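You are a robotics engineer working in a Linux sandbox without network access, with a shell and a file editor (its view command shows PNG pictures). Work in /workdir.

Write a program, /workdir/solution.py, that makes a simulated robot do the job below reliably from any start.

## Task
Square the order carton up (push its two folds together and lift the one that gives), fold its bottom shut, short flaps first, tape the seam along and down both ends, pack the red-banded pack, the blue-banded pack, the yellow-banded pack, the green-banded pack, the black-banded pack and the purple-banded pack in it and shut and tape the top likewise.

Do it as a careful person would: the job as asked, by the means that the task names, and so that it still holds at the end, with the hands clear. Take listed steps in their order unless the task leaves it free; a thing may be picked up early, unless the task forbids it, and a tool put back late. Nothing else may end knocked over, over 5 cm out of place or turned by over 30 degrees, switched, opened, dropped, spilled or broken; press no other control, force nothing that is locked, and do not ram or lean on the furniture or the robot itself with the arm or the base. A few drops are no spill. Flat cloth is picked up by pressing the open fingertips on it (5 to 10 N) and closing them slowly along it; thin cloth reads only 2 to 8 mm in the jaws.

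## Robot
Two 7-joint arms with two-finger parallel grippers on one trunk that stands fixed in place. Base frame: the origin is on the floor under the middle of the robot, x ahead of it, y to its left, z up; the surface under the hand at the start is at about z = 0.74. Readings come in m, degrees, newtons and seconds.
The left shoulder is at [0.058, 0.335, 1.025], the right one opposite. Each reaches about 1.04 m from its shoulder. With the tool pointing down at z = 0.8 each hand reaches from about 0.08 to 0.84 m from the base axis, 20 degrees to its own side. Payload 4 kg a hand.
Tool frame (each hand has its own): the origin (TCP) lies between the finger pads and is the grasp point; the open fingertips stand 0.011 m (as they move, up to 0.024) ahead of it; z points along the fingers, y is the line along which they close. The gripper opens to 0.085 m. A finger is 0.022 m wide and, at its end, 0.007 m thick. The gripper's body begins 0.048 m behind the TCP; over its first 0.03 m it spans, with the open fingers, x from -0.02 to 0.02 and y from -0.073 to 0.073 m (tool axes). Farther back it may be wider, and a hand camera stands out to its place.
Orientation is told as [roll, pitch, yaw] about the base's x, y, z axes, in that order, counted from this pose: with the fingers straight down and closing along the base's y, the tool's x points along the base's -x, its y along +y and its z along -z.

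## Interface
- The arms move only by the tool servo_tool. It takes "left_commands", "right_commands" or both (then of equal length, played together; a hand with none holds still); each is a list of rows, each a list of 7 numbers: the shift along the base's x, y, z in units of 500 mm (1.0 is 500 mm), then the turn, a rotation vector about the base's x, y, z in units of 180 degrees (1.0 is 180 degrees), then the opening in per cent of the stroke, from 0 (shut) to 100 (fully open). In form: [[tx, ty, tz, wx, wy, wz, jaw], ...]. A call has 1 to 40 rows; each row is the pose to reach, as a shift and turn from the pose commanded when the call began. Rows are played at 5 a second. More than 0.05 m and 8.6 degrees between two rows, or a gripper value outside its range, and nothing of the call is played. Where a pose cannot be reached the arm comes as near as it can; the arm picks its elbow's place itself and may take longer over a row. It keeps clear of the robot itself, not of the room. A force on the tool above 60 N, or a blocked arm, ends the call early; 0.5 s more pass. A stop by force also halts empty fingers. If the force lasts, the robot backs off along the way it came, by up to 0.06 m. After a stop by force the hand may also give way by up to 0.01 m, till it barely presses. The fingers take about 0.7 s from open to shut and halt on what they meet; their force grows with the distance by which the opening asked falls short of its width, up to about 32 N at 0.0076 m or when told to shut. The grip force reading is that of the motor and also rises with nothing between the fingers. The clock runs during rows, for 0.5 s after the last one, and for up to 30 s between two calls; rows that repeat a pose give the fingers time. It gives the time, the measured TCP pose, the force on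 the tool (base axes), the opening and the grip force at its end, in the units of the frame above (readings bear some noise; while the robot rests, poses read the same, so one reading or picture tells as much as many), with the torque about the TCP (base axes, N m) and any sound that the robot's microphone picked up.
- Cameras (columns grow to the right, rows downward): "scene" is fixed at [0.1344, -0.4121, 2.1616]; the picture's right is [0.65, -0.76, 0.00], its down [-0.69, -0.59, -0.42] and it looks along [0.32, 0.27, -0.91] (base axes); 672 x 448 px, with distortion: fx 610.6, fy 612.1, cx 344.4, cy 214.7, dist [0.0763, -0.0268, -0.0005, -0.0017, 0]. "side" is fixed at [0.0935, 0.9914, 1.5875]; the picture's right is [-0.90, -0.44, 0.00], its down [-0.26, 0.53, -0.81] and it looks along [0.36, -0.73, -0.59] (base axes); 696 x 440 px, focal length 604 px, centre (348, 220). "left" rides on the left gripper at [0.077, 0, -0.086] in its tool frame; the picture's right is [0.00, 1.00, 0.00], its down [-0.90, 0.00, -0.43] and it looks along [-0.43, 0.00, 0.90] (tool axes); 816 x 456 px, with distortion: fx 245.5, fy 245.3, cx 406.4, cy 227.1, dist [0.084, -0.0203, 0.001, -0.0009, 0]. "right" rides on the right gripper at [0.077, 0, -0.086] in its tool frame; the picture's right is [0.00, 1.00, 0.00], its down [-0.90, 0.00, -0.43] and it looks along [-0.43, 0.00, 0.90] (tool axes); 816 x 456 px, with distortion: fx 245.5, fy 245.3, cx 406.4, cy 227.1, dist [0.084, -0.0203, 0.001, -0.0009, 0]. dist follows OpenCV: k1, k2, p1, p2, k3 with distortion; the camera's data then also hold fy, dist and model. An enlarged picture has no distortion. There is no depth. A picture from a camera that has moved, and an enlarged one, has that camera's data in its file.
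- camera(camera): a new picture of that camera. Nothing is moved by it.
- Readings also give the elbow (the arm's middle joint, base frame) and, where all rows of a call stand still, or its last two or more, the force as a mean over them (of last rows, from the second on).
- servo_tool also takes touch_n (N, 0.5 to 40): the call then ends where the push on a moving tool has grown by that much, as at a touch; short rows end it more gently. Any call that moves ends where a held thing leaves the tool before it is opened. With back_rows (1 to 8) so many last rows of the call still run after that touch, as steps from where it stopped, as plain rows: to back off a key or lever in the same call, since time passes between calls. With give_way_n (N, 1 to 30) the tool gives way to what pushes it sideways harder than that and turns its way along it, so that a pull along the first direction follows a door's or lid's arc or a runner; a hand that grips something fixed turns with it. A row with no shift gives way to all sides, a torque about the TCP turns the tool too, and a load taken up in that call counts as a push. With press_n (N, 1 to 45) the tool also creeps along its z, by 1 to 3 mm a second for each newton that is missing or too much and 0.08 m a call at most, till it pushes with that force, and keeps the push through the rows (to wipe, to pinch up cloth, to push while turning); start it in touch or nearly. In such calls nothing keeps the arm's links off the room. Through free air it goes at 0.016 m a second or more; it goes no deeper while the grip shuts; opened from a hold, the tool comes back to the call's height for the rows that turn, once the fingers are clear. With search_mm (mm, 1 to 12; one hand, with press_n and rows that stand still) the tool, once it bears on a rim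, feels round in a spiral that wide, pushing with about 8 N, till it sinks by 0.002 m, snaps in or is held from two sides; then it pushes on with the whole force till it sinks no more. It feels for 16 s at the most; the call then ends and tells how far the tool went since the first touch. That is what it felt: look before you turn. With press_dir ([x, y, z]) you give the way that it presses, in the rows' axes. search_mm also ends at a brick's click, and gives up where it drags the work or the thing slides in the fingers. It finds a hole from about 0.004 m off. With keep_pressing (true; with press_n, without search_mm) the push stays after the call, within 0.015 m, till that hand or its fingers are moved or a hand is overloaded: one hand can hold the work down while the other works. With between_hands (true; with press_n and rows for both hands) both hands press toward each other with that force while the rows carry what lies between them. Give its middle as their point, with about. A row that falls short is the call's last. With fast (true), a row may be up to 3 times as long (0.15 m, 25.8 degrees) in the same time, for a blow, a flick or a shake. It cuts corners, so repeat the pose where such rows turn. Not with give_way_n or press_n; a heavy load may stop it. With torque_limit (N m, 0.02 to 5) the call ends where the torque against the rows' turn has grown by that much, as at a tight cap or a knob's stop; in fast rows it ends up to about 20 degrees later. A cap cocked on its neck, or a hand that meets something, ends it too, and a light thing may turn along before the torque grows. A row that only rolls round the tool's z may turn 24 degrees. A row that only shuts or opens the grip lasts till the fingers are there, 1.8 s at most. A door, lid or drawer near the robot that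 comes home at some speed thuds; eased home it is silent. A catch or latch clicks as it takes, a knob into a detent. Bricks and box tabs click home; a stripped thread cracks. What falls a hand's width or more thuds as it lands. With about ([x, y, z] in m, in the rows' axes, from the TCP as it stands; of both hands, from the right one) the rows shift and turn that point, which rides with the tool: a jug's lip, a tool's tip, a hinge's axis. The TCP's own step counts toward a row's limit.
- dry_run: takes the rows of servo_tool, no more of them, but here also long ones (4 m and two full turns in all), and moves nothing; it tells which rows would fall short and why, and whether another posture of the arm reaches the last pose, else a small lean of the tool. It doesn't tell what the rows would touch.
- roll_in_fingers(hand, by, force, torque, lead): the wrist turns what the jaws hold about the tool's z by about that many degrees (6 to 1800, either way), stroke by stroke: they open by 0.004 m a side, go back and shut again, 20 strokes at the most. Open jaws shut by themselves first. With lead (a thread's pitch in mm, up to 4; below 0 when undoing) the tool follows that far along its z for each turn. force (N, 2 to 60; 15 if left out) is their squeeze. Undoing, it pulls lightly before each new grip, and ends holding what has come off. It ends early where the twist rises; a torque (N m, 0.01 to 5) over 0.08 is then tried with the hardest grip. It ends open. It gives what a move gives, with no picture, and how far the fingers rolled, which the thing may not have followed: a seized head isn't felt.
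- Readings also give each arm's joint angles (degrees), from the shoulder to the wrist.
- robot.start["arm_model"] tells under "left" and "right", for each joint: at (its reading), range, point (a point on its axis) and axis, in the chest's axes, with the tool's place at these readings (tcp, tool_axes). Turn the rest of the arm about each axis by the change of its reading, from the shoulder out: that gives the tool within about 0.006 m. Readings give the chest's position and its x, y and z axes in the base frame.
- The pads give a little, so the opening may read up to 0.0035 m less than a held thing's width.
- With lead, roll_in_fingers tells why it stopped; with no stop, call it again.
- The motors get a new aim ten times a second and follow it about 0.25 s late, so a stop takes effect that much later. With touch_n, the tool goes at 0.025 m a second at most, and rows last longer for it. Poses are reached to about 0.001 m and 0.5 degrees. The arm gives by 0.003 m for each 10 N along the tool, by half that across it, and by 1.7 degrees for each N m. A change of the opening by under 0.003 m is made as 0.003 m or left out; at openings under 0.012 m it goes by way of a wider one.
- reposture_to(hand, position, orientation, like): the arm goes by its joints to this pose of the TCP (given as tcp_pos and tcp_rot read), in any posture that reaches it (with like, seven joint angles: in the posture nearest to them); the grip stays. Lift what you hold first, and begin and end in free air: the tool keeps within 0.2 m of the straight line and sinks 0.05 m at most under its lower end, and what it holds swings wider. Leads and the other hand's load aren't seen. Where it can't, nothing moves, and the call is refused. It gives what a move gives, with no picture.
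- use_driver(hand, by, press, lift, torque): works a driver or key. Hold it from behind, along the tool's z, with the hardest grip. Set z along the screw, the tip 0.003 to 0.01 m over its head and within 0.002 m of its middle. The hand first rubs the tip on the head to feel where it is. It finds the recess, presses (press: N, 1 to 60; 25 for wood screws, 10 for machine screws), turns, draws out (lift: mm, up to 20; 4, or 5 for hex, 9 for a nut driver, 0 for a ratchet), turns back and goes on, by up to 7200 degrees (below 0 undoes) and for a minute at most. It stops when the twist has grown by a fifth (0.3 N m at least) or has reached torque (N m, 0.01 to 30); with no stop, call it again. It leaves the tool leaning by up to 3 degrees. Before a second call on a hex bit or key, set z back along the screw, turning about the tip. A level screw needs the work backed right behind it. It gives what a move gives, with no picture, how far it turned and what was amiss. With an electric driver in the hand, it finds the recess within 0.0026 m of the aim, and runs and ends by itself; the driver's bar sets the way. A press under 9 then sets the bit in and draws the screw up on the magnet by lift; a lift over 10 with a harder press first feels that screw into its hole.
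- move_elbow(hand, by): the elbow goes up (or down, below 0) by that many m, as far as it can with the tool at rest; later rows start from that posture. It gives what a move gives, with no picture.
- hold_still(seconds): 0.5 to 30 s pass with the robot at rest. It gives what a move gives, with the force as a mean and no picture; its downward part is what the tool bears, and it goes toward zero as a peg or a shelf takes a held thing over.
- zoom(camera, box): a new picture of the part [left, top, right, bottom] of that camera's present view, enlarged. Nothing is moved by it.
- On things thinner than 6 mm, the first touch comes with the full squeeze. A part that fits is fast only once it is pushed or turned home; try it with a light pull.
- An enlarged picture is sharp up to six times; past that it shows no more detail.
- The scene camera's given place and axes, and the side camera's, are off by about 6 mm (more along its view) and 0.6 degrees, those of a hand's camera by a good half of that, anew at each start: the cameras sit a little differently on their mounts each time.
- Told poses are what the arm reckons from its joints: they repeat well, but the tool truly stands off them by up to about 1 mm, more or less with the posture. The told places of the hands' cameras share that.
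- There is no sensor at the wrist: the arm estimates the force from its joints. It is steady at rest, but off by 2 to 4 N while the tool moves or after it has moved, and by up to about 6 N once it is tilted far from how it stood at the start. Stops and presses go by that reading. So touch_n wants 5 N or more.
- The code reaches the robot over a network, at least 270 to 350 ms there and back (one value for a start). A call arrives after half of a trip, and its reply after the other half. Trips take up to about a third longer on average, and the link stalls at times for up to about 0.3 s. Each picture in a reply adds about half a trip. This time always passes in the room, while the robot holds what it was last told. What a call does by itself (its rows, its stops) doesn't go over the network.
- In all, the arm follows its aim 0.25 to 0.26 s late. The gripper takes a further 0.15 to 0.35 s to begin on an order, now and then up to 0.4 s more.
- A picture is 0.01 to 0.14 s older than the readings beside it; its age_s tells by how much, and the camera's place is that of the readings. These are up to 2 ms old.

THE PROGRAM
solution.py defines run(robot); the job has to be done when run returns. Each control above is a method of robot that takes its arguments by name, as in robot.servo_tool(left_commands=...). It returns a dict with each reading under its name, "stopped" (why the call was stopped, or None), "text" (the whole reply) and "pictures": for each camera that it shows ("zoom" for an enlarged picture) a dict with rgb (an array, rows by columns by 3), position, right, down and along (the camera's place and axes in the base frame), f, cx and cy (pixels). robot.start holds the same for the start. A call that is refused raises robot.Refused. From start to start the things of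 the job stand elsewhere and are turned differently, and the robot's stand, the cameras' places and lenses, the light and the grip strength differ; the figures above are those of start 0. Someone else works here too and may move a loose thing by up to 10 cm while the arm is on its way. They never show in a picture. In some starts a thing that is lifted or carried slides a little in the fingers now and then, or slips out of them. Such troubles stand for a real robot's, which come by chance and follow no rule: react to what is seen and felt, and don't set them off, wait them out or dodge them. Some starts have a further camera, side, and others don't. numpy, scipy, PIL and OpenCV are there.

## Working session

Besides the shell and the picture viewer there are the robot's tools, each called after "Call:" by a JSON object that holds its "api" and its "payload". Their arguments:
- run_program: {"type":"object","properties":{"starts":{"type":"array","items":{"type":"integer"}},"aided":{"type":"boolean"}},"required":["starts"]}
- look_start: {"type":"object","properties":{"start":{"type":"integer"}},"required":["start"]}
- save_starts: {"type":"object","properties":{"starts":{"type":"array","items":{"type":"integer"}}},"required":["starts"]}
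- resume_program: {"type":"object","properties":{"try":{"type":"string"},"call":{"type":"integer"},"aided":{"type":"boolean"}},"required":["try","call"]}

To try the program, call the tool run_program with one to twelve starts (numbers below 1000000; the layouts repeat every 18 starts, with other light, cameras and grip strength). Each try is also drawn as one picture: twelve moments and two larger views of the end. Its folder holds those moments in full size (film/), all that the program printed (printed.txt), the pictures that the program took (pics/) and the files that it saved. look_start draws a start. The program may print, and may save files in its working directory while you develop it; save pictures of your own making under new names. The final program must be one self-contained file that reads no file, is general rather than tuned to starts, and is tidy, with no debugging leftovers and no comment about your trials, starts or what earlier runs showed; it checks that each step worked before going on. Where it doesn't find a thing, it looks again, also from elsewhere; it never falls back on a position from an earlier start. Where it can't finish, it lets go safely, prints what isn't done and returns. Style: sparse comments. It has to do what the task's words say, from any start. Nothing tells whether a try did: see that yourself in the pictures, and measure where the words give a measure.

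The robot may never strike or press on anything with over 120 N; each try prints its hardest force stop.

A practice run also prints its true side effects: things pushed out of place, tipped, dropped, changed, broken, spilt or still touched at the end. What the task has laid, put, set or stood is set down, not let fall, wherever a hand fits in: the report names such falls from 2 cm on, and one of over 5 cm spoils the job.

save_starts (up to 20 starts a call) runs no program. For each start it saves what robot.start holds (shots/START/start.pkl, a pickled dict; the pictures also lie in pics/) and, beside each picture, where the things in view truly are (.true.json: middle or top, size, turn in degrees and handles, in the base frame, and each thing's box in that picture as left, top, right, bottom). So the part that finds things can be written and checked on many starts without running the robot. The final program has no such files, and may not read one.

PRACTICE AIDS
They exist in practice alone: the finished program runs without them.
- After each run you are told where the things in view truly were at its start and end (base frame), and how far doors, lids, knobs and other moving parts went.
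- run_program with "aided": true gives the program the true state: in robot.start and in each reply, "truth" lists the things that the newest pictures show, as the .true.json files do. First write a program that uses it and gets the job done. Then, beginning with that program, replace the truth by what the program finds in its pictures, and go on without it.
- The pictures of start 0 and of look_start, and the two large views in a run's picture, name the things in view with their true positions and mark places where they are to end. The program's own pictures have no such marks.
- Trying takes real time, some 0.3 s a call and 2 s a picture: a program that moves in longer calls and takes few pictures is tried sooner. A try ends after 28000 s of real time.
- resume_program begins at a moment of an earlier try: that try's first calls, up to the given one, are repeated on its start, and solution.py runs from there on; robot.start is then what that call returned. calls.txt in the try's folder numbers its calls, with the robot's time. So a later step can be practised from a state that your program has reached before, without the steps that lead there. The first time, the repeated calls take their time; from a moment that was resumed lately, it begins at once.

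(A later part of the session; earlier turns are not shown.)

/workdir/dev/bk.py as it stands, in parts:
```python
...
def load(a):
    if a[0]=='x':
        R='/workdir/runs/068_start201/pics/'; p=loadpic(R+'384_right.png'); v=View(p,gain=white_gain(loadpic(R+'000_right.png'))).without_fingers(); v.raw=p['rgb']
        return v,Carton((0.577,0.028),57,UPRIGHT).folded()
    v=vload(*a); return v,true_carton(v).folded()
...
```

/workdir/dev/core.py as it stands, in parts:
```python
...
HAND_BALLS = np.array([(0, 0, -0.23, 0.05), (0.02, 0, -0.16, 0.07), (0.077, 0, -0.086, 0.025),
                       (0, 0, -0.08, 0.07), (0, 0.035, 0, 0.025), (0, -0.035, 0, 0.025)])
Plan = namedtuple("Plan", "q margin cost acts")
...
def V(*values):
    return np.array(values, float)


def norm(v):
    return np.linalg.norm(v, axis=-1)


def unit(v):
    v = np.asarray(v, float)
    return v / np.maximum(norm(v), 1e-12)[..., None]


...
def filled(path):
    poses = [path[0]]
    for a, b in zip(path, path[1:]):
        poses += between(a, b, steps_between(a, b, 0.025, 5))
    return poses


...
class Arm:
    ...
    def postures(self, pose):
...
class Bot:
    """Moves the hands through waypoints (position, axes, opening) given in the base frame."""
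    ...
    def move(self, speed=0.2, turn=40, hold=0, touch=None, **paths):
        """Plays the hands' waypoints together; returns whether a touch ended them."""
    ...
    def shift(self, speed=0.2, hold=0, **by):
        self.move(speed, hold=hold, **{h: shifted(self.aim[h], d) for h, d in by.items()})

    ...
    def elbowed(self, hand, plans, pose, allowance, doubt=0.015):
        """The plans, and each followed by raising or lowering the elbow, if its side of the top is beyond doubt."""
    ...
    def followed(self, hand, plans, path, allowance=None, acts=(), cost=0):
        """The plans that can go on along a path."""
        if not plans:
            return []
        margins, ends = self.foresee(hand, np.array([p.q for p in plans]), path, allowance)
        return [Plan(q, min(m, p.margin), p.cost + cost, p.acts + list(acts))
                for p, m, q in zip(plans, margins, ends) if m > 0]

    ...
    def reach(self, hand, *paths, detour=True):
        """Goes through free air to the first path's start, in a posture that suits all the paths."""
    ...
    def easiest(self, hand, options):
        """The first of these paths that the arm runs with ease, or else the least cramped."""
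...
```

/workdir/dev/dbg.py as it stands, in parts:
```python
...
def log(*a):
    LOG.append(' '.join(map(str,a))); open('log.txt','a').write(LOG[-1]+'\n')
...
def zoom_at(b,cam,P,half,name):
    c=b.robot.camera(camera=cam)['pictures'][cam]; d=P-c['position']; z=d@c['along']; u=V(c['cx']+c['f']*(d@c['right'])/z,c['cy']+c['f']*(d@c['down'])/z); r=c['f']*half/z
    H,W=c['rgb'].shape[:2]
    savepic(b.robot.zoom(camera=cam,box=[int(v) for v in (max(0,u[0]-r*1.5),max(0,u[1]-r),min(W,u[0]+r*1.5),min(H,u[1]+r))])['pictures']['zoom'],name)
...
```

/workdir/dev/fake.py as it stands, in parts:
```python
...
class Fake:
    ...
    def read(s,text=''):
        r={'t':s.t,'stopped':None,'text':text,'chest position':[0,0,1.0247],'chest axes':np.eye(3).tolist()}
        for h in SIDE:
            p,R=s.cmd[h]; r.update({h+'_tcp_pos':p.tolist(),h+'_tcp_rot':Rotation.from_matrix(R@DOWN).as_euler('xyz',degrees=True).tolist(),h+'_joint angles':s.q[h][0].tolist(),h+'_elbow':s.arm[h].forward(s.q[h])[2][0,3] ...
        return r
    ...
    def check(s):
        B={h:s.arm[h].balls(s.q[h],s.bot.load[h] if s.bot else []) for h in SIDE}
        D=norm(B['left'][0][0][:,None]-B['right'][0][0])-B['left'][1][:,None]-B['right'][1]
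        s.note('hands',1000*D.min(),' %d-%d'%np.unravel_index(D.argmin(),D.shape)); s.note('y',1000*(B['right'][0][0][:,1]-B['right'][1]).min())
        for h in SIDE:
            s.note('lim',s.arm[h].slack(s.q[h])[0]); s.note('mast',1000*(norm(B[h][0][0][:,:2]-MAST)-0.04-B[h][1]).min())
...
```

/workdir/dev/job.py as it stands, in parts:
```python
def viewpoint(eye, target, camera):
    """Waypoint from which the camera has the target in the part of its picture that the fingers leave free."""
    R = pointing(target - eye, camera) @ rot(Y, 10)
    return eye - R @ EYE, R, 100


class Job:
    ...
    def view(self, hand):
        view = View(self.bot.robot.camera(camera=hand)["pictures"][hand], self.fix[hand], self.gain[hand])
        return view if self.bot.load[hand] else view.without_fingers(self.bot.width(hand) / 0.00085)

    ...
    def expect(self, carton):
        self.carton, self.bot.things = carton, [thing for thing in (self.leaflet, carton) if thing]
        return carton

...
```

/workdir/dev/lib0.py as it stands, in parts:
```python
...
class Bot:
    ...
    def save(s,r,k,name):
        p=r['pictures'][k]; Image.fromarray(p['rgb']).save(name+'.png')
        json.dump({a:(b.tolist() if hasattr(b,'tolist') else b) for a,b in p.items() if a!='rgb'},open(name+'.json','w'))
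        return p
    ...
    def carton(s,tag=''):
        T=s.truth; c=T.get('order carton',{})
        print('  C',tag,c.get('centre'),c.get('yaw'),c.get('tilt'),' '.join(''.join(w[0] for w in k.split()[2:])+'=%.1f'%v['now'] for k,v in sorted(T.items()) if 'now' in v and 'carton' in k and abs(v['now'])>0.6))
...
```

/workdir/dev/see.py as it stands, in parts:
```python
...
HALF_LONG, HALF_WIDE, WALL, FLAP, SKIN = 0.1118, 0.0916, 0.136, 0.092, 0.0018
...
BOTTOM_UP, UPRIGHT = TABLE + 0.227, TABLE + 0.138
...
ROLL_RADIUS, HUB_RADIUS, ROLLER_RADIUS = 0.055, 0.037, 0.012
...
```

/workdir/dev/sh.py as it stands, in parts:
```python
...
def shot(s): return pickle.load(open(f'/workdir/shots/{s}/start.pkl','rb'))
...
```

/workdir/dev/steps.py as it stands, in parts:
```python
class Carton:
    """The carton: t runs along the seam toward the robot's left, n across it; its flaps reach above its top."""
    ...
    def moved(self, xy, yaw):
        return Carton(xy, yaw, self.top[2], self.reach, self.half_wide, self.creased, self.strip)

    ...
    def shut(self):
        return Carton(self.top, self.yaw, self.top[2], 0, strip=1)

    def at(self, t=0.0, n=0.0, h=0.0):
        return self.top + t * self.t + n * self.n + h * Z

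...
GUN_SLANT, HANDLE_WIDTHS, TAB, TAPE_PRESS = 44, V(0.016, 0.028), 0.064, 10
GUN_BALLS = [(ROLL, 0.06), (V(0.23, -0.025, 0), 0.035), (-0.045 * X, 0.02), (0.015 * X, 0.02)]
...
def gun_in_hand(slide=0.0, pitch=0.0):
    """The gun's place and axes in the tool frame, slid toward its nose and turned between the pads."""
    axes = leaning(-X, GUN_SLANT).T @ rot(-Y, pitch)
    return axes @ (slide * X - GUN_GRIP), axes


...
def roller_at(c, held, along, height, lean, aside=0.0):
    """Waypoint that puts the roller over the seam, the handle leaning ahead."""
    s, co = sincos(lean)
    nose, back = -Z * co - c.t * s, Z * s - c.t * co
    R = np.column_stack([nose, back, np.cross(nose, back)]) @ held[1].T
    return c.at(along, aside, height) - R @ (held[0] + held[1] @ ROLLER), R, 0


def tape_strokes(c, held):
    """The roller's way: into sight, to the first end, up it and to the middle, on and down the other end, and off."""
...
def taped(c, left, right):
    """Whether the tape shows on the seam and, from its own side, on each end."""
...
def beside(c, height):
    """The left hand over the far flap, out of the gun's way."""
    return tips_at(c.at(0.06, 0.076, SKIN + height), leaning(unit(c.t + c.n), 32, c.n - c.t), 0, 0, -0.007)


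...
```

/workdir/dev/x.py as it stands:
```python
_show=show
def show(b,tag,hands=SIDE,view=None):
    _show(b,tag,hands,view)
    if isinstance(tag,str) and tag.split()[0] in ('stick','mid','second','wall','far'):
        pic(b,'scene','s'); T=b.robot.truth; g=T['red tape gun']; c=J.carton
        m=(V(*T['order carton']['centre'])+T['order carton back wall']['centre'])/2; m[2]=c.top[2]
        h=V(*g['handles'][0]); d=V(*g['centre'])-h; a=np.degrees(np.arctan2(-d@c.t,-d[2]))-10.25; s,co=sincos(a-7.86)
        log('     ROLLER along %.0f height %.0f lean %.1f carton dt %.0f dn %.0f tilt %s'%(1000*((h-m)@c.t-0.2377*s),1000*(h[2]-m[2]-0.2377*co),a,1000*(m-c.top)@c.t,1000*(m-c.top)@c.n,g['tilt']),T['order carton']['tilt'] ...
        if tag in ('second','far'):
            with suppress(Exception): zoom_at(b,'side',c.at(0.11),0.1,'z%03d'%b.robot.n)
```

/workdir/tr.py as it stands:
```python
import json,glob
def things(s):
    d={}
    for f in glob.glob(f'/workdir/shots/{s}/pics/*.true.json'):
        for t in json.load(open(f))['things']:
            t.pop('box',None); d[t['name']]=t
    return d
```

Call:
{"api": "run_program", "payload": {"starts": [240,221,227], "aided": true}}

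```text
start 240: the program ran to its end; ended at 474 s after 163 calls; force stops 0; side effects: none; picture: runs/082_start240/film.png
truly, at the start (base frame, m): order carton middle [0.535, 0.097, 0.742], turned -85.0 degrees; red-banded pack middle [0.404, 0.358, 0.765], turned 6.0 degrees; order carton inside top [0.473, 0.091, 0.833], turned -85.0 degrees; blue-banded pack middle [0.492, 0.326, 0.765], turned 0.0 degrees; yellow-banded pack middle [0.575, 0.322, 0.765], turned 2.0 degrees; green-banded pack middle [0.707, 0.309, 0.765], turned -2.0 degrees; black-banded pack middle [0.472, -0.497, 0.765], turned 95.0 degrees; purple-banded pack middle [0.758, -0.469, 0.765], turned 72.0 degrees; order carton back bottom flap middle [0.438, -0.093, 0.752], turned to 0.0 degrees (shut 90.0, open 0.0); order carton back wall middle [0.552, -0.082, 0.752], turned to 178.0 degrees (shut 90.0, open 0.0); order carton left bottom flap middle [0.423, 0.107, 0.749], turned to 0.0 degrees (shut 90.0, open 0.0); order carton left wall middle [0.533, 0.117, 0.749], turned to 2.0 degrees (shut 90.0, open 0.0); order carton front bottom flap middle [0.421, 0.086, 0.742], turned to 0.0 degrees (shut 90.0, open 0.0); order carton back top flap middle [0.665, -0.072, 0.752], turned to 0.0 degrees (shut 90.0, open 0.0); order carton left top flap middle [0.642, 0.127, 0.749], turned to 0.0 degrees (shut 90.0, open 0.0); red tape gun middle [0.588, -0.32, 0.769], turned -2.0 degrees
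truly, at the end (base frame, m): order carton middle [0.526, -0.029, 0.899], turned -39.0 degrees; red-banded pack middle [0.404, 0.358, 0.765], turned 6.0 degrees; order carton inside top [0.585, 0.042, 0.961], turned -39.0 degrees; blue-banded pack middle [0.492, 0.326, 0.765], turned 0.0 degrees; yellow-banded pack middle [0.575, 0.332, 0.765], turned 1.0 degrees; green-banded pack middle [0.707, 0.309, 0.765], turned -2.0 degrees; black-banded pack middle [0.472, -0.497, 0.765], turned 95.0 degrees; purple-banded pack middle [0.758, -0.469, 0.765], turned 72.0 degrees; order carton left bottom flap middle [0.535, 0.082, 0.963], turned to 89.9 degrees (shut 90.0, open 0.0); order carton right bottom flap middle [0.638, -0.001, 0.963], turned to 89.9 degrees (shut 90.0, open 0.0); order carton right wall middle [0.673, -0.03, 0.899], turned to 88.6 degrees (shut 90.0, open 0.0); order carton front bottom flap middle [0.555, 0.006, 0.967], turned to 90.2 degrees (shut 90.0, open 0.0); order carton left wall middle [0.5, 0.112, 0.899], turned to 88.6 degrees (shut 90.0, open 0.0); order carton back bottom flap middle [0.617, 0.075, 0.967], turned to 90.2 degrees (shut 90.0, open 0.0); order carton back wall middle [0.646, 0.11, 0.899], turned to 91.4 degrees (shut 90.0, open 0.0); order carton right top flap middle [0.673, -0.03, 0.789], turned to -0.0 degrees (shut 90.0, open 0.0)
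truly, parts that move: order carton back bottom flap turns from 90 (shut) to 0 (open) degrees: 0 at the start, 0 to 90.3 on the way, 90.2 at the end; order carton back wall turns from 90 (shut) to 0 (open) degrees: 178 at the start, 45 to 178 on the way, 91.4 at the end; order carton left bottom flap turns from 90 (shut) to 0 (open) degrees: 0 at the start, -0.4 to 98.8 on the way, 89.9 at the end; order carton left wall turns from 90 (shut) to 0 (open) degrees: 2 at the start, 2 to 135 on the way, 88.6 at the end; order carton front bottom flap turns from 90 (shut) to 0 (open) degrees: 0 at the start, 0 to 90.5 on the way, 90.2 at the end; order carton back top flap turns from 90 (shut) to 0 (open) degrees: 0 at the start, 0 to 2.9 on the way, 2.9 at the end; order carton left top flap turns from 90 (shut) to 0 (open) degrees: 0 at the start, 0 to 0 on the way, -0 at the end; order carton front top flap turns from 90 (shut) to 0 (open) degrees: 0 at the start, -0.5 to 0.5 on the way, 0.5 at the end
5@93 troubles 0

start 221: the program ran to its end; ended at 460 s after 152 calls; force stops 0; side effects: none; picture: runs/082_start221/film.png
truly, at the start (base frame, m): order carton middle [0.606, 0.177, 0.742], turned -85.0 degrees; red-banded pack middle [0.5, 0.457, 0.765], turned 6.0 degrees; order carton inside top [0.544, 0.172, 0.833], turned -85.0 degrees; blue-banded pack middle [0.593, 0.459, 0.765], turned 1.0 degrees; yellow-banded pack middle [0.677, 0.426, 0.765], turned 0.0 degrees; green-banded pack middle [0.762, 0.426, 0.765], turned 0.0 degrees; black-banded pack middle [0.545, -0.368, 0.765], turned 91.0 degrees; purple-banded pack middle [0.746, -0.413, 0.765], turned 74.0 degrees; order carton back bottom flap middle [0.509, -0.012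, 0.752], turned to 0.0 degrees (shut 90.0, open 0.0); order carton back wall middle [0.622, -0.002, 0.752], turned to 178.0 degrees (shut 90.0, open 0.0); order carton front bottom flap middle [0.492, 0.167, 0.742], turned to 0.0 degrees (shut 90.0, open 0.0); order carton left bottom flap middle [0.495, 0.187, 0.749], turned to 0.0 degrees (shut 90.0, open 0.0); order carton back top flap middle [0.735, 0.008, 0.752], turned to 0.0 degrees (shut 90.0, open 0.0); order carton left wall middle [0.604, 0.197, 0.749], turned to 2.0 degrees (shut 90.0, open 0.0); red tape gun middle [0.714, -0.227, 0.769], turned -2.0 degrees; order carton front top flap middle [0.719, 0.187, 0.742], turned to 0.0 degrees (shut 90.0, open 0.0)
truly, at the end (base frame, m): order carton middle [0.528, -0.033, 0.899], turned -41.0 degrees; red-banded pack middle [0.5, 0.457, 0.765], turned 6.0 degrees; order carton inside top [0.588, 0.036, 0.961], turned -41.0 degrees; blue-banded pack middle [0.593, 0.459, 0.765], turned 1.0 degrees; yellow-banded pack middle [0.677, 0.426, 0.765], turned 0.0 degrees; green-banded pack middle [0.762, 0.426, 0.765], turned 0.0 degrees; black-banded pack middle [0.545, -0.368, 0.765], turned 91.0 degrees; purple-banded pack middle [0.746, -0.413, 0.765], turned 74.0 degrees; order carton left bottom flap middle [0.539, 0.078, 0.963], turned to 89.9 degrees (shut 90.0, open 0.0); order carton right bottom flap middle [0.64, -0.008, 0.963], turned to 89.9 degrees (shut 90.0, open 0.0); order carton right wall middle [0.674, -0.038, 0.899], turned to 88.9 degrees (shut 90.0, open 0.0); order carton front bottom flap middle [0.558, 0.001, 0.967], turned to 90.2 degrees (shut 90.0, open 0.0); order carton left wall middle [0.505, 0.108, 0.899], turned to 88.9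 degrees (shut 90.0, open 0.0); order carton back bottom flap middle [0.621, 0.069, 0.967], turned to 90.2 degrees (shut 90.0, open 0.0); order carton back wall middle [0.651, 0.103, 0.899], turned to 91.1 degrees (shut 90.0, open 0.0); order carton right top flap middle [0.674, -0.039, 0.789], turned to -0.0 degrees (shut 90.0, open 0.0)
truly, parts that move: order carton back bottom flap turns from 90 (shut) to 0 (open) degrees: 0 at the start, 0 to 90.3 on the way, 90.2 at the end; order carton back wall turns from 90 (shut) to 0 (open) degrees: 178 at the start, 45 to 178 on the way, 91.1 at the end; order carton front bottom flap turns from 90 (shut) to 0 (open) degrees: 0 at the start, 0 to 90.5 on the way, 90.2 at the end; order carton left bottom flap turns from 90 (shut) to 0 (open) degrees: 0 at the start, -0.3 to 99.9 on the way, 89.9 at the end; order carton back top flap turns from 90 (shut) to 0 (open) degrees: 0 at the start, 0 to 3.3 on the way, 3.3 at the end; order carton left wall turns from 90 (shut) to 0 (open) degrees: 2 at the start, 2 to 135 on the way, 88.9 at the end; order carton front top flap turns from 90 (shut) to 0 (open) degrees: 0 at the start, -0.3 to 0.7 on the way, 0.7 at the end; order carton left top flap turns from 90 (shut) to 0 (open) degrees: 0 at the start, 0 to 0 on the way, -0 at the end
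5@95 troubles 0

start 227: the program ran to its end; ended at 465 s after 153 calls; force stops 0; side effects: none; picture: runs/082_start227/film.png
truly, at the start (base frame, m): order carton middle [0.594, 0.034, 0.742], turned -79.0 degrees; red-banded pack middle [0.499, 0.304, 0.765], turned 5.0 degrees; order carton inside top [0.533, 0.023, 0.833], turned -79.0 degrees; blue-banded pack middle [0.592, 0.276, 0.765], turned 0.0 degrees; yellow-banded pack middle [0.677, 0.276, 0.765], turned 0.0 degrees; green-banded pack middle [0.769, 0.236, 0.765], turned -4.0 degrees; black-banded pack middle [0.578, -0.506, 0.765], turned 116.0 degrees; purple-banded pack middle [0.814, -0.524, 0.765], turned 80.0 degrees; order carton back bottom flap middle [0.515, -0.164, 0.752], turned to 0.0 degrees (shut 90.0, open 0.0); order carton back wall middle [0.627, -0.143, 0.752], turned to 178.0 degrees (shut 90.0, open 0.0); red tape gun middle [0.63, -0.341, 0.769], turned 4.0 degrees; order carton front bottom flap middle [0.482, 0.013, 0.742], turned to 0.0 degrees (shut 90.0, open 0.0); order carton left bottom flap middle [0.482, 0.034, 0.749], turned to 0.0 degrees (shut 90.0, open 0.0); order carton back top flap middle [0.738, -0.122, 0.752], turned to 0.0 degrees (shut 90.0, open 0.0); order carton left wall middle [0.59, 0.054, 0.749], turned to 2.0 degrees (shut 90.0, open 0.0); order carton front top flap middle [0.706, 0.055, 0.742], turned to 0.0 degrees (shut 90.0, open 0.0)
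truly, at the end (base frame, m): order carton middle [0.533, -0.036, 0.899], turned -38.0 degrees; red-banded pack middle [0.499, 0.304, 0.765], turned 5.0 degrees; order carton inside top [0.589, 0.036, 0.961], turned -38.0 degrees; blue-banded pack middle [0.592, 0.276, 0.765], turned 0.0 degrees; yellow-banded pack middle [0.677, 0.276, 0.765], turned 0.0 degrees; green-banded pack middle [0.769, 0.236, 0.765], turned -4.0 degrees; black-banded pack middle [0.578, -0.506, 0.765], turned 116.0 degrees; purple-banded pack middle [0.814, -0.524, 0.765], turned 80.0 degrees; order carton left bottom flap middle [0.539, 0.074, 0.963], turned to 89.9 degrees (shut 90.0, open 0.0); order carton right bottom flap middle [0.645, -0.005, 0.963], turned to 89.9 degrees (shut 90.0, open 0.0); order carton right wall middle [0.68, -0.035, 0.899], turned to 87.9 degrees (shut 90.0, open 0.0); order carton front bottom flap middle [0.561, 0.0, 0.967], turned to 90.2 degrees (shut 90.0, open 0.0); order carton left wall middle [0.504, 0.103, 0.899], turned to 87.9 degrees (shut 90.0, open 0.0); order carton back bottom flap middle [0.623, 0.069, 0.967], turned to 90.2 degrees (shut 90.0, open 0.0); order carton back wall middle [0.651, 0.105, 0.899], turned to 92.1 degrees (shut 90.0, open 0.0); order carton right top flap middle [0.68, -0.035, 0.789], turned to -0.0 degrees (shut 90.0, open 0.0)
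truly, parts that move: order carton back bottom flap turns from 90 (shut) to 0 (open) degrees: 0 at the start, 0 to 90.3 on the way, 90.2 at the end; order carton back wall turns from 90 (shut) to 0 (open) degrees: 178 at the start, 45 to 178 on the way, 92.1 at the end; order carton front bottom flap turns from 90 (shut) to 0 (open) degrees: 0 at the start, -0.1 to 90.4 on the way, 90.2 at the end; order carton left bottom flap turns from 90 (shut) to 0 (open) degrees: 0 at the start, -0.3 to 99.2 on the way, 89.9 at the end; order carton back top flap turns from 90 (shut) to 0 (open) degrees: 0 at the start, 0 to 2.1 on the way, 2.1 at the end; order carton left wall turns from 90 (shut) to 0 (open) degrees: 2 at the start, 2 to 135 on the way, 87.9 at the end; order carton front top flap turns from 90 (shut) to 0 (open) degrees: 0 at the start, -0.5 to 0.5 on the way, 0.5 at the end; order carton left top flap turns from 90 (shut) to 0 (open) degrees: 0 at the start, 0 to 0 on the way, -0 at the end
5@90 troubles 0
```

```bash
cd /workdir; for r in 240 221 227; do echo == $r; ./lg 082_start$r | sed -n '/roller/,$p' | grep -E "^(stick|top|mid|second|wall|far)|ROLLER|snap|roller" | cut -c1-150 | sed 's/| l \[.*\] w[0-9]* | r/r/' ; done; cat dev/tv.py; ls runs/082_start221 | tail -12
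```

```text
== 240
 see #126 roller [0.007 0. ] -2/0.0 (89)
stick #128 r [ 707 -63 1099] F[ 3. -1.9 -5. ] w22
 ROLLER along -127 height -62 lean -0.4 carton dt 0 dn -0 tilt 90 90
top 4.4 #130 r [ 655 -20 1177] F[0.7 0.7 1.2] w22
top 8.6 #131 r [ 655 -19 1177] F[-0.1 0. 5.4] w22
mid 7.4 #133 r [ 570 51 1176] F[ 0. -0.5 4.2] w22
 ROLLER along -4 height 13 lean 16.0 carton dt 0 dn -0 tilt 90 90
second #140 r [ 370 217 1080] F[-0.1 0.3 -5.1] w22
 ROLLER along 138 height -26 lean 55.0 carton dt -0 dn -1 tilt 90 90
 #144 servo heard: snap, rip
wall #144 r [ 383 207 1081] F[-2.2 2.9 -4.6] w22
 ROLLER along 124 height -27 lean 54.1 carton dt -1 dn -0 tilt 90 90
far #146 r [ 383 207 1030] F[-3.2 2.4 -4.1] w22
 ROLLER along 124 height -79 lean 54.0 carton dt -1 dn -0 tilt 90 90
 #150 servo heard: snap
== 221
 see #115 roller [0.02 0. ] -4/0.0 (85)
stick #117 r [ 708 -72 1108] F[ 2.5 -3.2 -3.6] w22
 ROLLER along -128 height -57 lean 0.1 carton dt -1 dn -1 tilt 89 90
top -0.4 #119 r [ 656 -25 1183] F[-2.2 0. -3.4] w22
top 5.2 #120 r [ 656 -25 1180] F[-3.8 0.4 2.2] w22
mid 7.9 #122 r [ 572 46 1178] F[-2.4 -0.1 4.9] w22
 ROLLER along -5 height 13 lean 16.3 carton dt -1 dn -1 tilt 89 90
second #129 r [ 374 220 1085] F[-2.7 0.2 -2.7] w22
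 ROLLER along 137 height -19 lean 56.2 carton dt -1 dn -1 tilt 89 90
wall #133 r [ 387 208 1085] F[-6.4 3.6 -3.8] w22
 ROLLER along 124 height -23 lean 54.7 carton dt -2 dn -0 tilt 89 90
far #135 r [ 387 209 1034] F[-6.7 3.5 -1.9] w22
 ROLLER along 124 height -74 lean 54.7 carton dt -2 dn -0 tilt 89 90
 #139 servo heard: snap
== 227
 see #116 roller [0.003 0. ] -2/0.0 (91)
stick #118 r [ 712 -67 1098] F[ 4.5 -3.2 -7.2] w22
 ROLLER along -128 height -61 lean -0.3 carton dt -0 dn 0 tilt 90 90
top 3.7 #120 r [ 659 -24 1175] F[-1.1 0.5 -2.4] w22
top 9.2 #121 r [ 660 -24 1175] F[-1.7 0.7 3.1] w22
mid 9.1 #123 r [ 573 46 1174] F[-0.4 -0.1 3. ] w22
 ROLLER along -0 height 13 lean 15.0 carton dt -1 dn 0 tilt 90 90
second #130 r [ 371 206 1079] F[ 0. 1.8 -8.5] w22
 ROLLER along 133 height -20 lean 56.8 carton dt -1 dn 1 tilt 89 90
wall #134 r [ 383 195 1080] F[-5.6 4.4 -8. ] w22
 ROLLER along 125 height -24 lean 55.0 carton dt -4 dn 2 tilt 90 90
far #136 r [ 383 196 1030] F[-5.2 4.1 -7.2] w22
 ROLLER along 125 height -75 lean 55.0 carton dt -4 dn 2 tilt 90 90
 #140 servo heard: snap
# tiles of the far end (left camera) for each tape check of runs
exec(open('/workdir/dev/sh.py').read())
ims=[]
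for d in sorted(sum([glob.glob('/workdir/runs/'+p) for p in sys.argv[1:]],[])):
    fs=sorted(glob.glob(d+'/pics/*_left.png')); last={}
    for f in fs:
        j=json.load(open(f[:-4]+'.json')); p,a=V(*j['position']),V(*j['along'])
        if 0.25<p[0]<0.47 and 0.05<p[1]<0.36 and 0.98<p[2]<1.26 and a[0]>0.3 and abs(a[1])<0.5 and int(f.split('/')[-1][:3])>80: last[p[2]>1.1]=f
    for k,f in last.items():
        im=np.array(Image.open(f).convert('RGB'))[60:340,308:508]; im=cv2.resize(im,None,fx=.6,fy=.6,interpolation=cv2.INTER_AREA)
        im=(255*(im/255)**0.7).astype(np.uint8); cv2.putText(im,d[-3:]+' '+f.split('/')[-1][:3],(2,12),0,0.45,(255,255,0),1); ims.append(im)
tile(ims,12)
v115.pkl
v115.png
v149.pkl
v149.png
v152.pkl
v152.png
z084.json
z084.png
z130.json
z130.png
z136.json
z136.png
```

```bash
cd /workdir && ls runs/082_start240/*.png | tail -8; python3 - <<'E'
from PIL import Image
import glob
d='runs/082_start240/'
fs=sorted(glob.glob(d+'z1*.png'))+sorted(glob.glob('runs/082_start227/z1*.png'))
ims=[Image.open(f).convert('RGB').resize((480,320)) for f in fs]
v=sorted(glob.glob(d+'v1*.png'))[-2]; ims.append(Image.open(v).convert('RGB').crop((288,120,528,280)).resize((480,320),Image.LANCZOS))
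v=sorted(glob.glob('runs/082_start227/v1*.png'))[-2]; ims.append(Image.open(v).convert('RGB').crop((288,120,528,280)).resize((480,320),Image.LANCZOS))
M=Image.new('RGB',(960,320*((len(ims)+1)//2)))
for i,m in enumerate(ims): M.paste(m,(480*(i%2),320*(i//2)))
M.save('pics/m.png'); print(fs)
E
grep -n "" runs/082_start240/calls.txt | sed -n 138,152p | cut -c1-200
```

```text
runs/082_start240/v115.png
runs/082_start240/v119.png
runs/082_start240/v126.png
runs/082_start240/v160.png
runs/082_start240/v163.png
runs/082_start240/z085.png
runs/082_start240/z141.png
runs/082_start240/z147.png
['runs/082_start240/z141.png', 'runs/082_start240/z147.png', 'runs/082_start227/z131.png', 'runs/082_start227/z137.png']
138:138 406.0 s servo_tool
139:139 408.0 s servo_tool
140:140 416.5 s servo_tool
141:141 416.8 s camera
142:142 417.5 s camera
143:143 418.0 s zoom
144:144 420.1 s servo_tool
145:145 420.4 s camera
146:146 423.1 s servo_tool
147:147 423.5 s camera
148:148 424.1 s camera
149:149 424.6 s zoom
150:150 431.1 s servo_tool
151:151 432.7 s servo_tool
152:152 439.4 s servo_tool
```

View /workdir/pics/m.png

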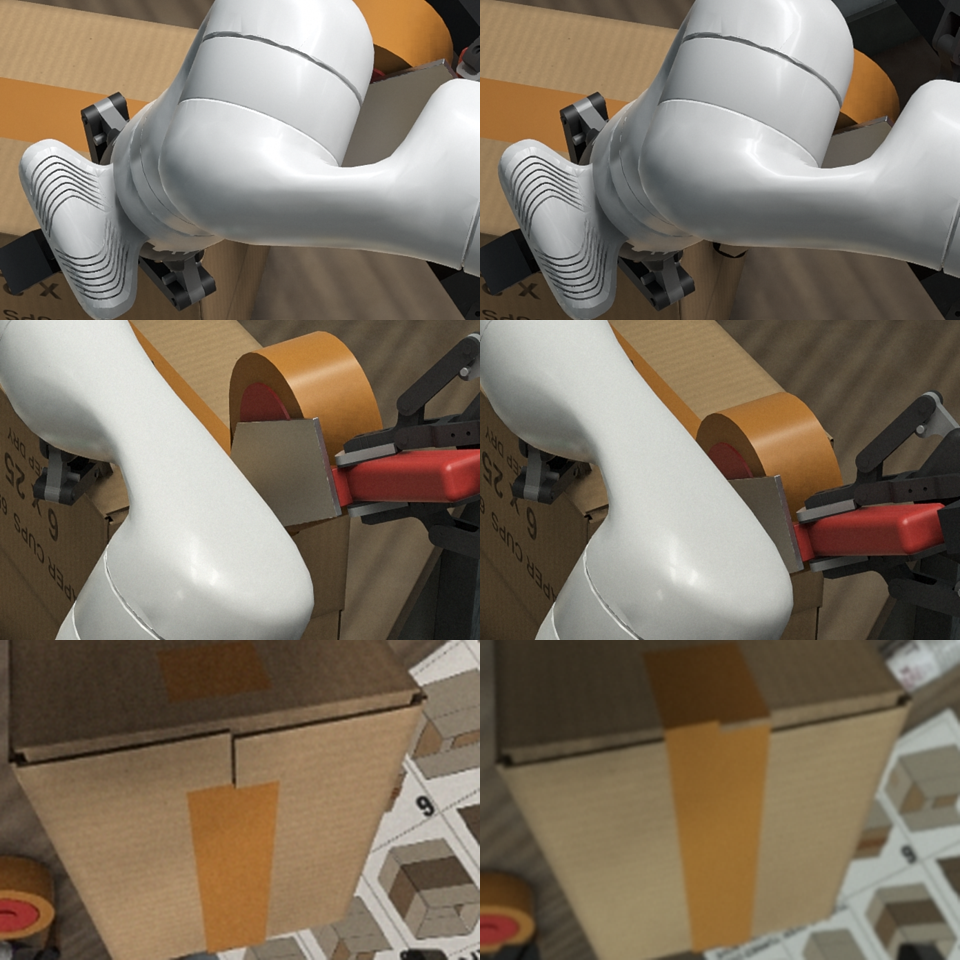

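```bash
cd /workdir
cp dev/x.py dev/x_roller.py; grep hold_shut runs/082_start240/log.txt; cat >> dev/x.py <<'E'
def exp(j,first):
    b=j.bot; c=j.expect(j.carton.moved(V(0.586,0.041),51).shut()); b.load['right']=[(0,0,0,0.01)]
    p0,R0,_=b.aim['right']
    held=gun_in_hand(0.0031,-2); end, top = HALF_LONG + SKIN + ROLLER_RADIUS, SKIN + ROLLER_RADIUS
    log(p0, roller_at(c,held,0,top-0.006,15)[0])
    b.shift(0.02,left=-0.008*Z)
    for w in [(0,top-0.006,15),(0.05, top - 0.006, 35),(0.077,top-0.0065,42),(end - 0.022, top - 0.007, 50), (end - 0.005, top - 0.008, 54),(end+0.005,top-0.009,55.5),(end + 0.015, top - 0.01, 57),(end+0.008,-0.005,57),(end-0.013,-0.005,57),(end-0.013,-TAB,57)]:
        b.move(0.045,25,hold=3,right=roller_at(c,held,*w)); show(b,'wall %.0f %.0f %.0f'%(1000*w[0],1000*w[1],w[2]),['right'])
        if 0.1<w[0]<0.135 and w[1]>0: zoom_at(b,'scene',c.at(0.1),0.05,'z%03d'%b.robot.n)
    b.move(0.08,right=tape_strokes(c,held)[-1]); b.shift(0.1,left=0.08*Z); b.shift(0.1,right=V(0.1,-0.25,0))
    edge=c.at(HALF_LONG); b.reach('left',b.easiest('left',[[viewpoint(edge+0.22*unit(c.t+1.2*Z-0.3*c.n),edge,k)] for k in (-c.t,c.t,c.n)])); j.view('left')
E
./mk2 082_start240 5
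```

```text
   see #115 hold_shut [0.585 0.041] 50/0.0 (83) err [0.3 0.2] 0.3
== 5 tape the bottom #93 t298
```

Call:
{"api": "resume_program", "payload": {"try": "082_start240", "call": 139, "aided": true}}

```text
start 240: the program ran to its end; ended at 464 s after 32 calls; force stops 0; side effects: order gun is still touched; picture: runs/083_start240/film.png
truly, at the start (base frame, m): order carton middle [0.535, 0.097, 0.742], turned -85.0 degrees; red-banded pack middle [0.404, 0.358, 0.765], turned 6.0 degrees; order carton inside top [0.473, 0.091, 0.833], turned -85.0 degrees; blue-banded pack middle [0.492, 0.326, 0.765], turned 0.0 degrees; yellow-banded pack middle [0.575, 0.322, 0.765], turned 2.0 degrees; green-banded pack middle [0.707, 0.309, 0.765], turned -2.0 degrees; black-banded pack middle [0.472, -0.497, 0.765], turned 95.0 degrees; purple-banded pack middle [0.758, -0.469, 0.765], turned 72.0 degrees; order carton back bottom flap middle [0.438, -0.093, 0.752], turned to 0.0 degrees (shut 90.0, open 0.0); order carton back wall middle [0.552, -0.082, 0.752], turned to 178.0 degrees (shut 90.0, open 0.0); order carton left bottom flap middle [0.423, 0.107, 0.749], turned to 0.0 degrees (shut 90.0, open 0.0); order carton left wall middle [0.533, 0.117, 0.749], turned to 2.0 degrees (shut 90.0, open 0.0); order carton front bottom flap middle [0.421, 0.086, 0.742], turned to 0.0 degrees (shut 90.0, open 0.0); order carton back top flap middle [0.665, -0.072, 0.752], turned to 0.0 degrees (shut 90.0, open 0.0); order carton left top flap middle [0.642, 0.127, 0.749], turned to 0.0 degrees (shut 90.0, open 0.0); red tape gun middle [0.588, -0.32, 0.769], turned -2.0 degrees
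truly, at the end (base frame, m): order carton middle [0.525, -0.029, 0.899], turned -40.0 degrees; red-banded pack middle [0.404, 0.358, 0.765], turned 6.0 degrees; order carton inside top [0.584, 0.042, 0.961], turned -40.0 degrees; blue-banded pack middle [0.492, 0.326, 0.765], turned 0.0 degrees; yellow-banded pack middle [0.575, 0.332, 0.765], turned 1.0 degrees; green-banded pack middle [0.707, 0.309, 0.765], turned -2.0 degrees; black-banded pack middle [0.472, -0.497, 0.765], turned 95.0 degrees; purple-banded pack middle [0.758, -0.469, 0.765], turned 72.0 degrees; red tape gun middle [0.697, -0.221, 1.18], turned -73.0 degrees; order carton left bottom flap middle [0.534, 0.082, 0.963], turned to 90.0 degrees (shut 90.0, open 0.0); order carton front bottom flap middle [0.555, 0.007, 0.967], turned to 90.2 degrees (shut 90.0, open 0.0); order carton left wall middle [0.499, 0.112, 0.899], turned to 88.5 degrees (shut 90.0, open 0.0); order carton back bottom flap middle [0.617, 0.075, 0.967], turned to 90.2 degrees (shut 90.0, open 0.0); order carton right bottom flap middle [0.637, 0.0, 0.963], turned to 90.0 degrees (shut 90.0, open 0.0); order carton back wall middle [0.646, 0.11, 0.899], turned to 91.5 degrees (shut 90.0, open 0.0); order carton left top flap middle [0.499, 0.112, 0.789], turned to -0.0 degrees (shut 90.0, open 0.0)
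truly, parts that move: order carton back bottom flap turns from 90 (shut) to 0 (open) degrees: 0 at the start, 0 to 90.3 on the way, 90.2 at the end; order carton back wall turns from 90 (shut) to 0 (open) degrees: 178 at the start, 45 to 178 on the way, 91.5 at the end; order carton left bottom flap turns from 90 (shut) to 0 (open) degrees: 0 at the start, -0.4 to 98.8 on the way, 90 at the end; order carton left wall turns from 90 (shut) to 0 (open) degrees: 2 at the start, 2 to 135 on the way, 88.5 at the end; order carton front bottom flap turns from 90 (shut) to 0 (open) degrees: 0 at the start, 0 to 90.5 on the way, 90.2 at the end; order carton back top flap turns from 90 (shut) to 0 (open) degrees: 0 at the start, 0 to 2.9 on the way, 0.6 at the end; order carton left top flap turns from 90 (shut) to 0 (open) degrees: 0 at the start, 0 to 0 on the way, -0 at the end; order carton front top flap turns from 90 (shut) to 0 (open) degrees: 0 at the start, -0.7 to 1 on the way, 0.9 at the end
```

```bash
cd /workdir && ./lg 083_start240 | cut -c1-150; python3 - <<'E'
from PIL import Image
import glob
d='runs/083_start240/'
fs=sorted(glob.glob(d+'z*.png'))
ims=[Image.open(f).convert('RGB').resize((420,280)) for f in fs]
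v=sorted(glob.glob(d+'v*.png'))[-1]; ims.append(Image.open(v).convert('RGB').crop((288,120,528,280)).resize((420,280),Image.LANCZOS))
M=Image.new('RGB',(840,280*((len(ims)+1)//2)))
for i,m in enumerate(ims): M.paste(m,(420*(i%2),280*(i//2)))
M.save('pics/m.png'); print(fs)
E
```

```text
--- 083_start240
[0.5697 0.0523 1.1755] [0.5702 0.0512 1.1702]
wall 0 8 15 #95 | r [ 570 52 1176] F[ 2.4 -0.3 18.8] w22
 ROLLER along -3 height 12 lean 15.5 carton dt 1 dn -1 tilt 89 90
wall 50 8 35 #97 | r [ 480 122 1148] F[ 1.5 -1.3 6.8] w25
 ROLLER along 27 height 14 lean 42.0 carton dt 1 dn -1 tilt 82 90
wall 77 7 42 #99 | r [ 442 153 1134] F[ 0. -0.2 4.3] w26
 ROLLER along 58 height 14 lean 48.7 carton dt 0 dn -1 tilt 82 90
wall 104 7 50 #101 | r [ 405 184 1116] F[ 0.2 -0.8 3.1] w26
 ROLLER along 86 height 15 lean 56.7 carton dt 0 dn -1 tilt 81 90
wall 121 6 54 #105 | r [ 385 200 1105] F[0.6 0.1 3.9] w26
 ROLLER along 104 height 15 lean 60.9 carton dt 0 dn -1 tilt 81 90
 #109 servo heard: snap
wall 131 5 56 #109 | r [ 373 210 1097] F[-0.8 1.4 -5.1] w23
 ROLLER along 137 height -14 lean 52.9 carton dt 0 dn -1 tilt 89 90
wall 141 4 57 #113 | r [ 363 219 1092] F[-0.3 0.6 -4.1] w23
 ROLLER along 147 height -15 lean 54.3 carton dt 0 dn -1 tilt 89 90
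wall 134 -5 57 #115 | r [ 369 214 1083] F[ 0.2 0.7 -5.1] w23
 ROLLER along 140 height -24 lean 54.2 carton dt 0 dn -1 tilt 89 90
wall 113 -5 57 #117 | r [ 382 203 1083] F[-3.2 3.6 -3.9] w23
 ROLLER along 124 height -25 lean 53.4 carton dt 0 dn -1 tilt 89 90
wall 113 -64 57 #119 | r [ 382 203 1025] F[-2.3 4.3 -4.6] w23
 ROLLER along 124 height -84 lean 53.4 carton dt 0 dn -1 tilt 89 90
 #121 servo heard: snap
 gun [ 31. 0. -28.] 88
['runs/083_start240/z102.png', 'runs/083_start240/z106.png', 'runs/083_start240/z110.png']
```

View /workdir/pics/m.png

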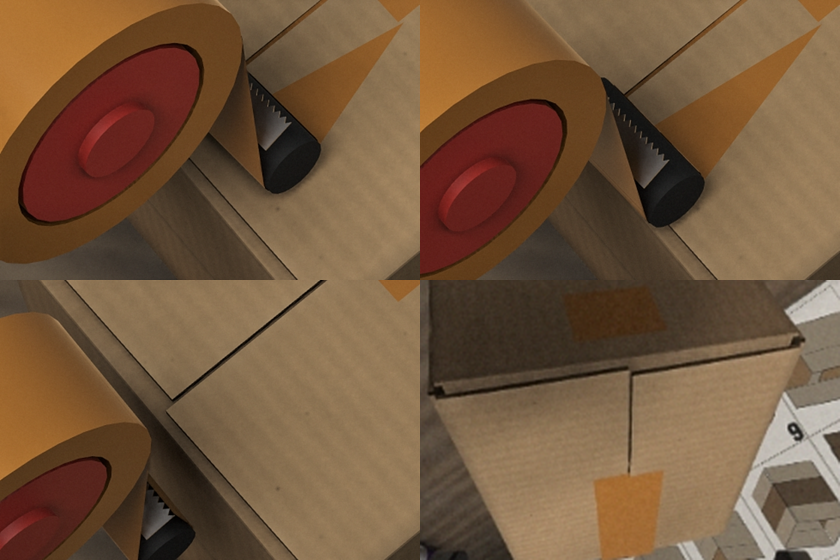

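```bash
cd /workdir
cp dev/x_roller.py dev/x.py; cat dev/t5.py dev/t14.py; cat dev/sh.py | cut -c1-200
```

```text
exec(open('/workdir/dev/fake.py').read())
b=fake(); b.wall=-0.52
gun=(V(0.5,-0.392,0.769),np.eye(3)); p,R,_=gun_grasp(gun,0); held=(R.T@(gun[0]-p),R.T@gun[1])
def strokes(c,near):
    end, top, tab = HALF_LONG + SKIN + ROLLER_RADIUS, SKIN + ROLLER_RADIUS, 0.064
    first = [(-end - 0.025, 0.03, near), (-end - 0.02, -tab, near), (-end + 0.012, -tab, near), (-end + 0.012, -0.002, near),
             (-end + 0.011, top - 0.007, near+6), (-end + 0.022, top - 0.005, near+15), (0, top - 0.005, 15)]
    second = [first[-1],(0.05, top - 0.006, 35), (end - 0.022, top - 0.007, 50), (end - 0.010, top - 0.008, 55),
              (end - 0.014, -0.002, 57), (end - 0.014, -tab, 57),(end - 0.01, -tab, 34)]
    return [[roller_at(c, held, *w) for w in s] for s in (first, second)]
def score(c,near):
    A,B=strokes(c,near); h='right'
    plans=[Plan(q,99,0,[]) for q in b.arm[h].postures(A[0])]
    plans=b.followed(h,b.elbowed(h,b.followed(h,plans,A),A[-1],None),B)
    return int(max([p.margin for p in plans],default=0))
for top in (BOTTOM_UP,UPRIGHT):
  for y in (-0.03,0.03,0.09,0.15):
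    print(top,y,' | '.join('x%.2f '%x+' '.join('%d/%d'%(score(Carton((x,y),yaw,top),-3),score(Carton((x,y),yaw,top),-20)) for yaw in (20,35,50,65)) for x in (0.50,0.54,0.58,0.62)),flush=True)
exec(open('/workdir/dev/sh.py').read())
import re
class R: start=shot(11); Refused=KeyError
b=Bot(R); A=b.arm['right']; np.set_printoptions(precision=3)
J=json.load(open('/workdir/runs/074_start227/joints.json'))
c=Carton((0.586,0.027),58,UPRIGHT).shut()
s=tape_strokes(c,gun_in_hand(0,-2))
def aside(q):
    sh,el,wr=A.forward(q)[2][0,1::2]; return round((el-sh)@unit(np.cross(wr-sh,Z)),3)
for i in (343,344,345,346,347,348,350,351):
    q=np.array([J[i]['right']]); p,Rr,pts,_=A.forward(q); path=[(p[0],Rr[0],0)]+s[3]+s[4]
    print(i+1,q[0].round(),aside(q),b.foresee('right',q,path)[0])
    if i==348:
        for pl in b.followed('right',b.elbowed('right',[Plan(q[0],99,0,[])],path[0],None),path): print('  ',round(pl.margin),round(merit(pl)),[a[1]-pts[0,3,2] for a in pl.acts])
# side prediction of all elbow moves
out=[]
for d in sorted(glob.glob('/workdir/runs/06[369]_*')+glob.glob('/workdir/runs/074*')):
    J=json.load(open(d+'/joints.json'))
    for l in open(d+'/calls.txt'):
        if 'move_elbow' in l:
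            n=int(l.split()[0])
            if n>len(J) or not J[n-2]: continue
            for h in SIDE:
                A=b.arm[h]; q0,q1=np.array([J[n-2][h]]),np.array([J[n-1][h]])
                if abs(q1-q0).max()>3: out.append((SIDE[h],aside(q0),aside(q1),A.forward(q1)[2][0,3,2]-A.forward(q0)[2][0,3,2],q0[0,1]))
out=np.array(out); print(len(out)); print(out[(out[:,1]*out[:,2]<0)&(out[:,3]<0)]); o=out[(out[:,1]*out[:,2]>0)&(out[:,3]<0)]; print(np.sort(abs(o[:,1]))[:25])
for f in ('core','see','steps'): exec(compile(open(f'/workdir/dev/{f}.py').read(),f'/workdir/dev/{f}.py','exec'))
import pickle,sys,json,glob
sys.path.insert(0,'/workdir')
from tr import things
from PIL import Image
np.set_printoptions(precision=3,suppress=True,linewidth=200)
def shot(s): return pickle.load(open(f'/workdir/shots/{s}/start.pkl','rb'))
def tile(ims,cols,name='m'):
    ims=[np.nan_to_num(i).clip(0,255).astype(np.uint8) for i in ims]; ims=[np.dstack([i]*3) if i.ndim==2 else i for i in ims]
    h=max(i.shape[0] for i in ims); w=max(i.shape[1] for i in ims); W=np.zeros((h*-(-len(ims)//cols),w*cols,3),np.uint8)
    for k,i in enumerate(ims): W[k//cols*h:k//cols*h+i.shape[0],k%cols*w:k%cols*w+i.shape[1]]=i
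    Image.fromarray(W).save(f'/workdir/pics/{name}.png')
def loadpic(f):
    d=json.load(open(f[:-4]+'.json')); d['rgb']=np.array(Image.open(f).convert('RGB')); return d
def vload(run,n):
    f=glob.glob(f'/workdir/runs/{run}*')[0]+'/v%03d'%n; d=pickle.load(open(f+'.pkl','rb')); p=dict(d['pic']); p['rgb']=np.array(Image.open(f+'.png').convert('RGB'))
    v=View(p,d['fix'],d['gain']).without_fingers(d['jaw']); v.raw=p['rgb']; v.d=d; v.T=d['truth']
    v.c=None
    if d['carton']: v.c=Carton((0,0),0,0); vars(v.c).update(d['carton'])
    return v
def true_carton(v):
    g=v.T['order carton']; m=(V(*g['centre'])+v.T['order carton back wall']['centre'])/2
    return v.c.moved(m,v.c.yaw+wrap(g['yaw']+90-v.c.yaw,180))
def draw(im,v,P,col,r=1):
    for u in v.project(np.asarray(P).reshape(-1,3)):
        if np.isfinite(u).all(): cv2.circle(im,tuple(int(round(x)) for x in u),r,col,-1)
    return im
```

```bash
cd /workdir && cat > dev/t15.py <<'E'
exec(open('/workdir/dev/sh.py').read())
class R: start=shot(11); Refused=KeyError
b=Bot(R); b.wall=-0.52; h='right'
end, top = HALF_LONG + SKIN + ROLLER_RADIUS, SKIN + ROLLER_RADIUS; wall=end-0.013
held=gun_in_hand(0.005,-2)
tail=[(end + 0.008, -0.008, 57), (wall, -0.008, 57), (wall, -TAB, 57)]
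var={'new':[(end-0.024, top - 0.006, 20), (end-0.002, top+0.004, 38),(end + 0.015, top , 57)]+tail,
     'n25':[(end-0.024, top - 0.005, 27), (end-0.002, top+0.004, 42),(end + 0.015, top , 57)]+tail}
def score(c,v):
    s=tape_strokes(c,held); A=s[0]+s[1]+s[2]; B=A[-1:]+(s[3] if v=='old' else [roller_at(c,held,*w) for w in var[v]])+s[4]
    plans=[Plan(q,99,0,[]) for q in b.arm[h].postures(A[0])]
    plans=b.followed(h,b.elbowed(h,b.followed(h,plans,A),A[-1],None),B)
    if not plans: return '0/-'
    p=max(plans,key=lambda p:p.margin)
    # clearance to the left hand
    pl,Rl,_=beside(c,-0.012); L=pl+HAND_BALLS[:,:3]@Rl.T
    g=[]
    for pp,RR,_ in filled(B[:-3]):
        M=np.vstack([pp+HAND_BALLS[:,:3]@RR.T]+[pp+RR@(held[0]+held[1]@m) for m,r in GUN_BALLS]); r=np.r_[HAND_BALLS[:,3],0.03,0.03,0.02,0.02]
        g.append((norm(M[:,None]-L)-r[:,None]-HAND_BALLS[:,3]).min())
    return '%d/%d'%(p.margin,1000*min(g))
for top_,x,y,yaw in [(BOTTOM_UP,0.585,0.04,50),(BOTTOM_UP,0.54,0.09,50),(BOTTOM_UP,0.6,0.02,44),(UPRIGHT,0.585,0.035,58),(UPRIGHT,0.54,0.085,64),(UPRIGHT,0.56,0.06,62),(UPRIGHT,0.60,0.02,54),(UPRIGHT,0.575,0.03,62)]:
    c=Carton((x,y),yaw,top_).shut(); print(top_,x,y,yaw,*[v+' '+score(c,v) for v in ('old','new','n25')],flush=True)
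E
python3 dev/t15.py
```

```text
0.967 0.585 0.04 50 old 21/7 new 21/8 n25 21/7
0.967 0.54 0.09 50 old 22/7 new 22/8 n25 22/7
0.967 0.6 0.02 44 old 21/7 new 21/8 n25 21/7
0.878 0.585 0.035 58 old 23/7 new 23/8 n25 23/7
0.878 0.54 0.085 64 old 15/7 new 15/8 n25 15/7
0.878 0.56 0.06 62 old 25/7 new 25/8 n25 25/7
0.878 0.6 0.02 54 old 21/7 new 21/8 n25 21/7
0.878 0.575 0.03 62 old 20/7 new 20/8 n25 20/7
```

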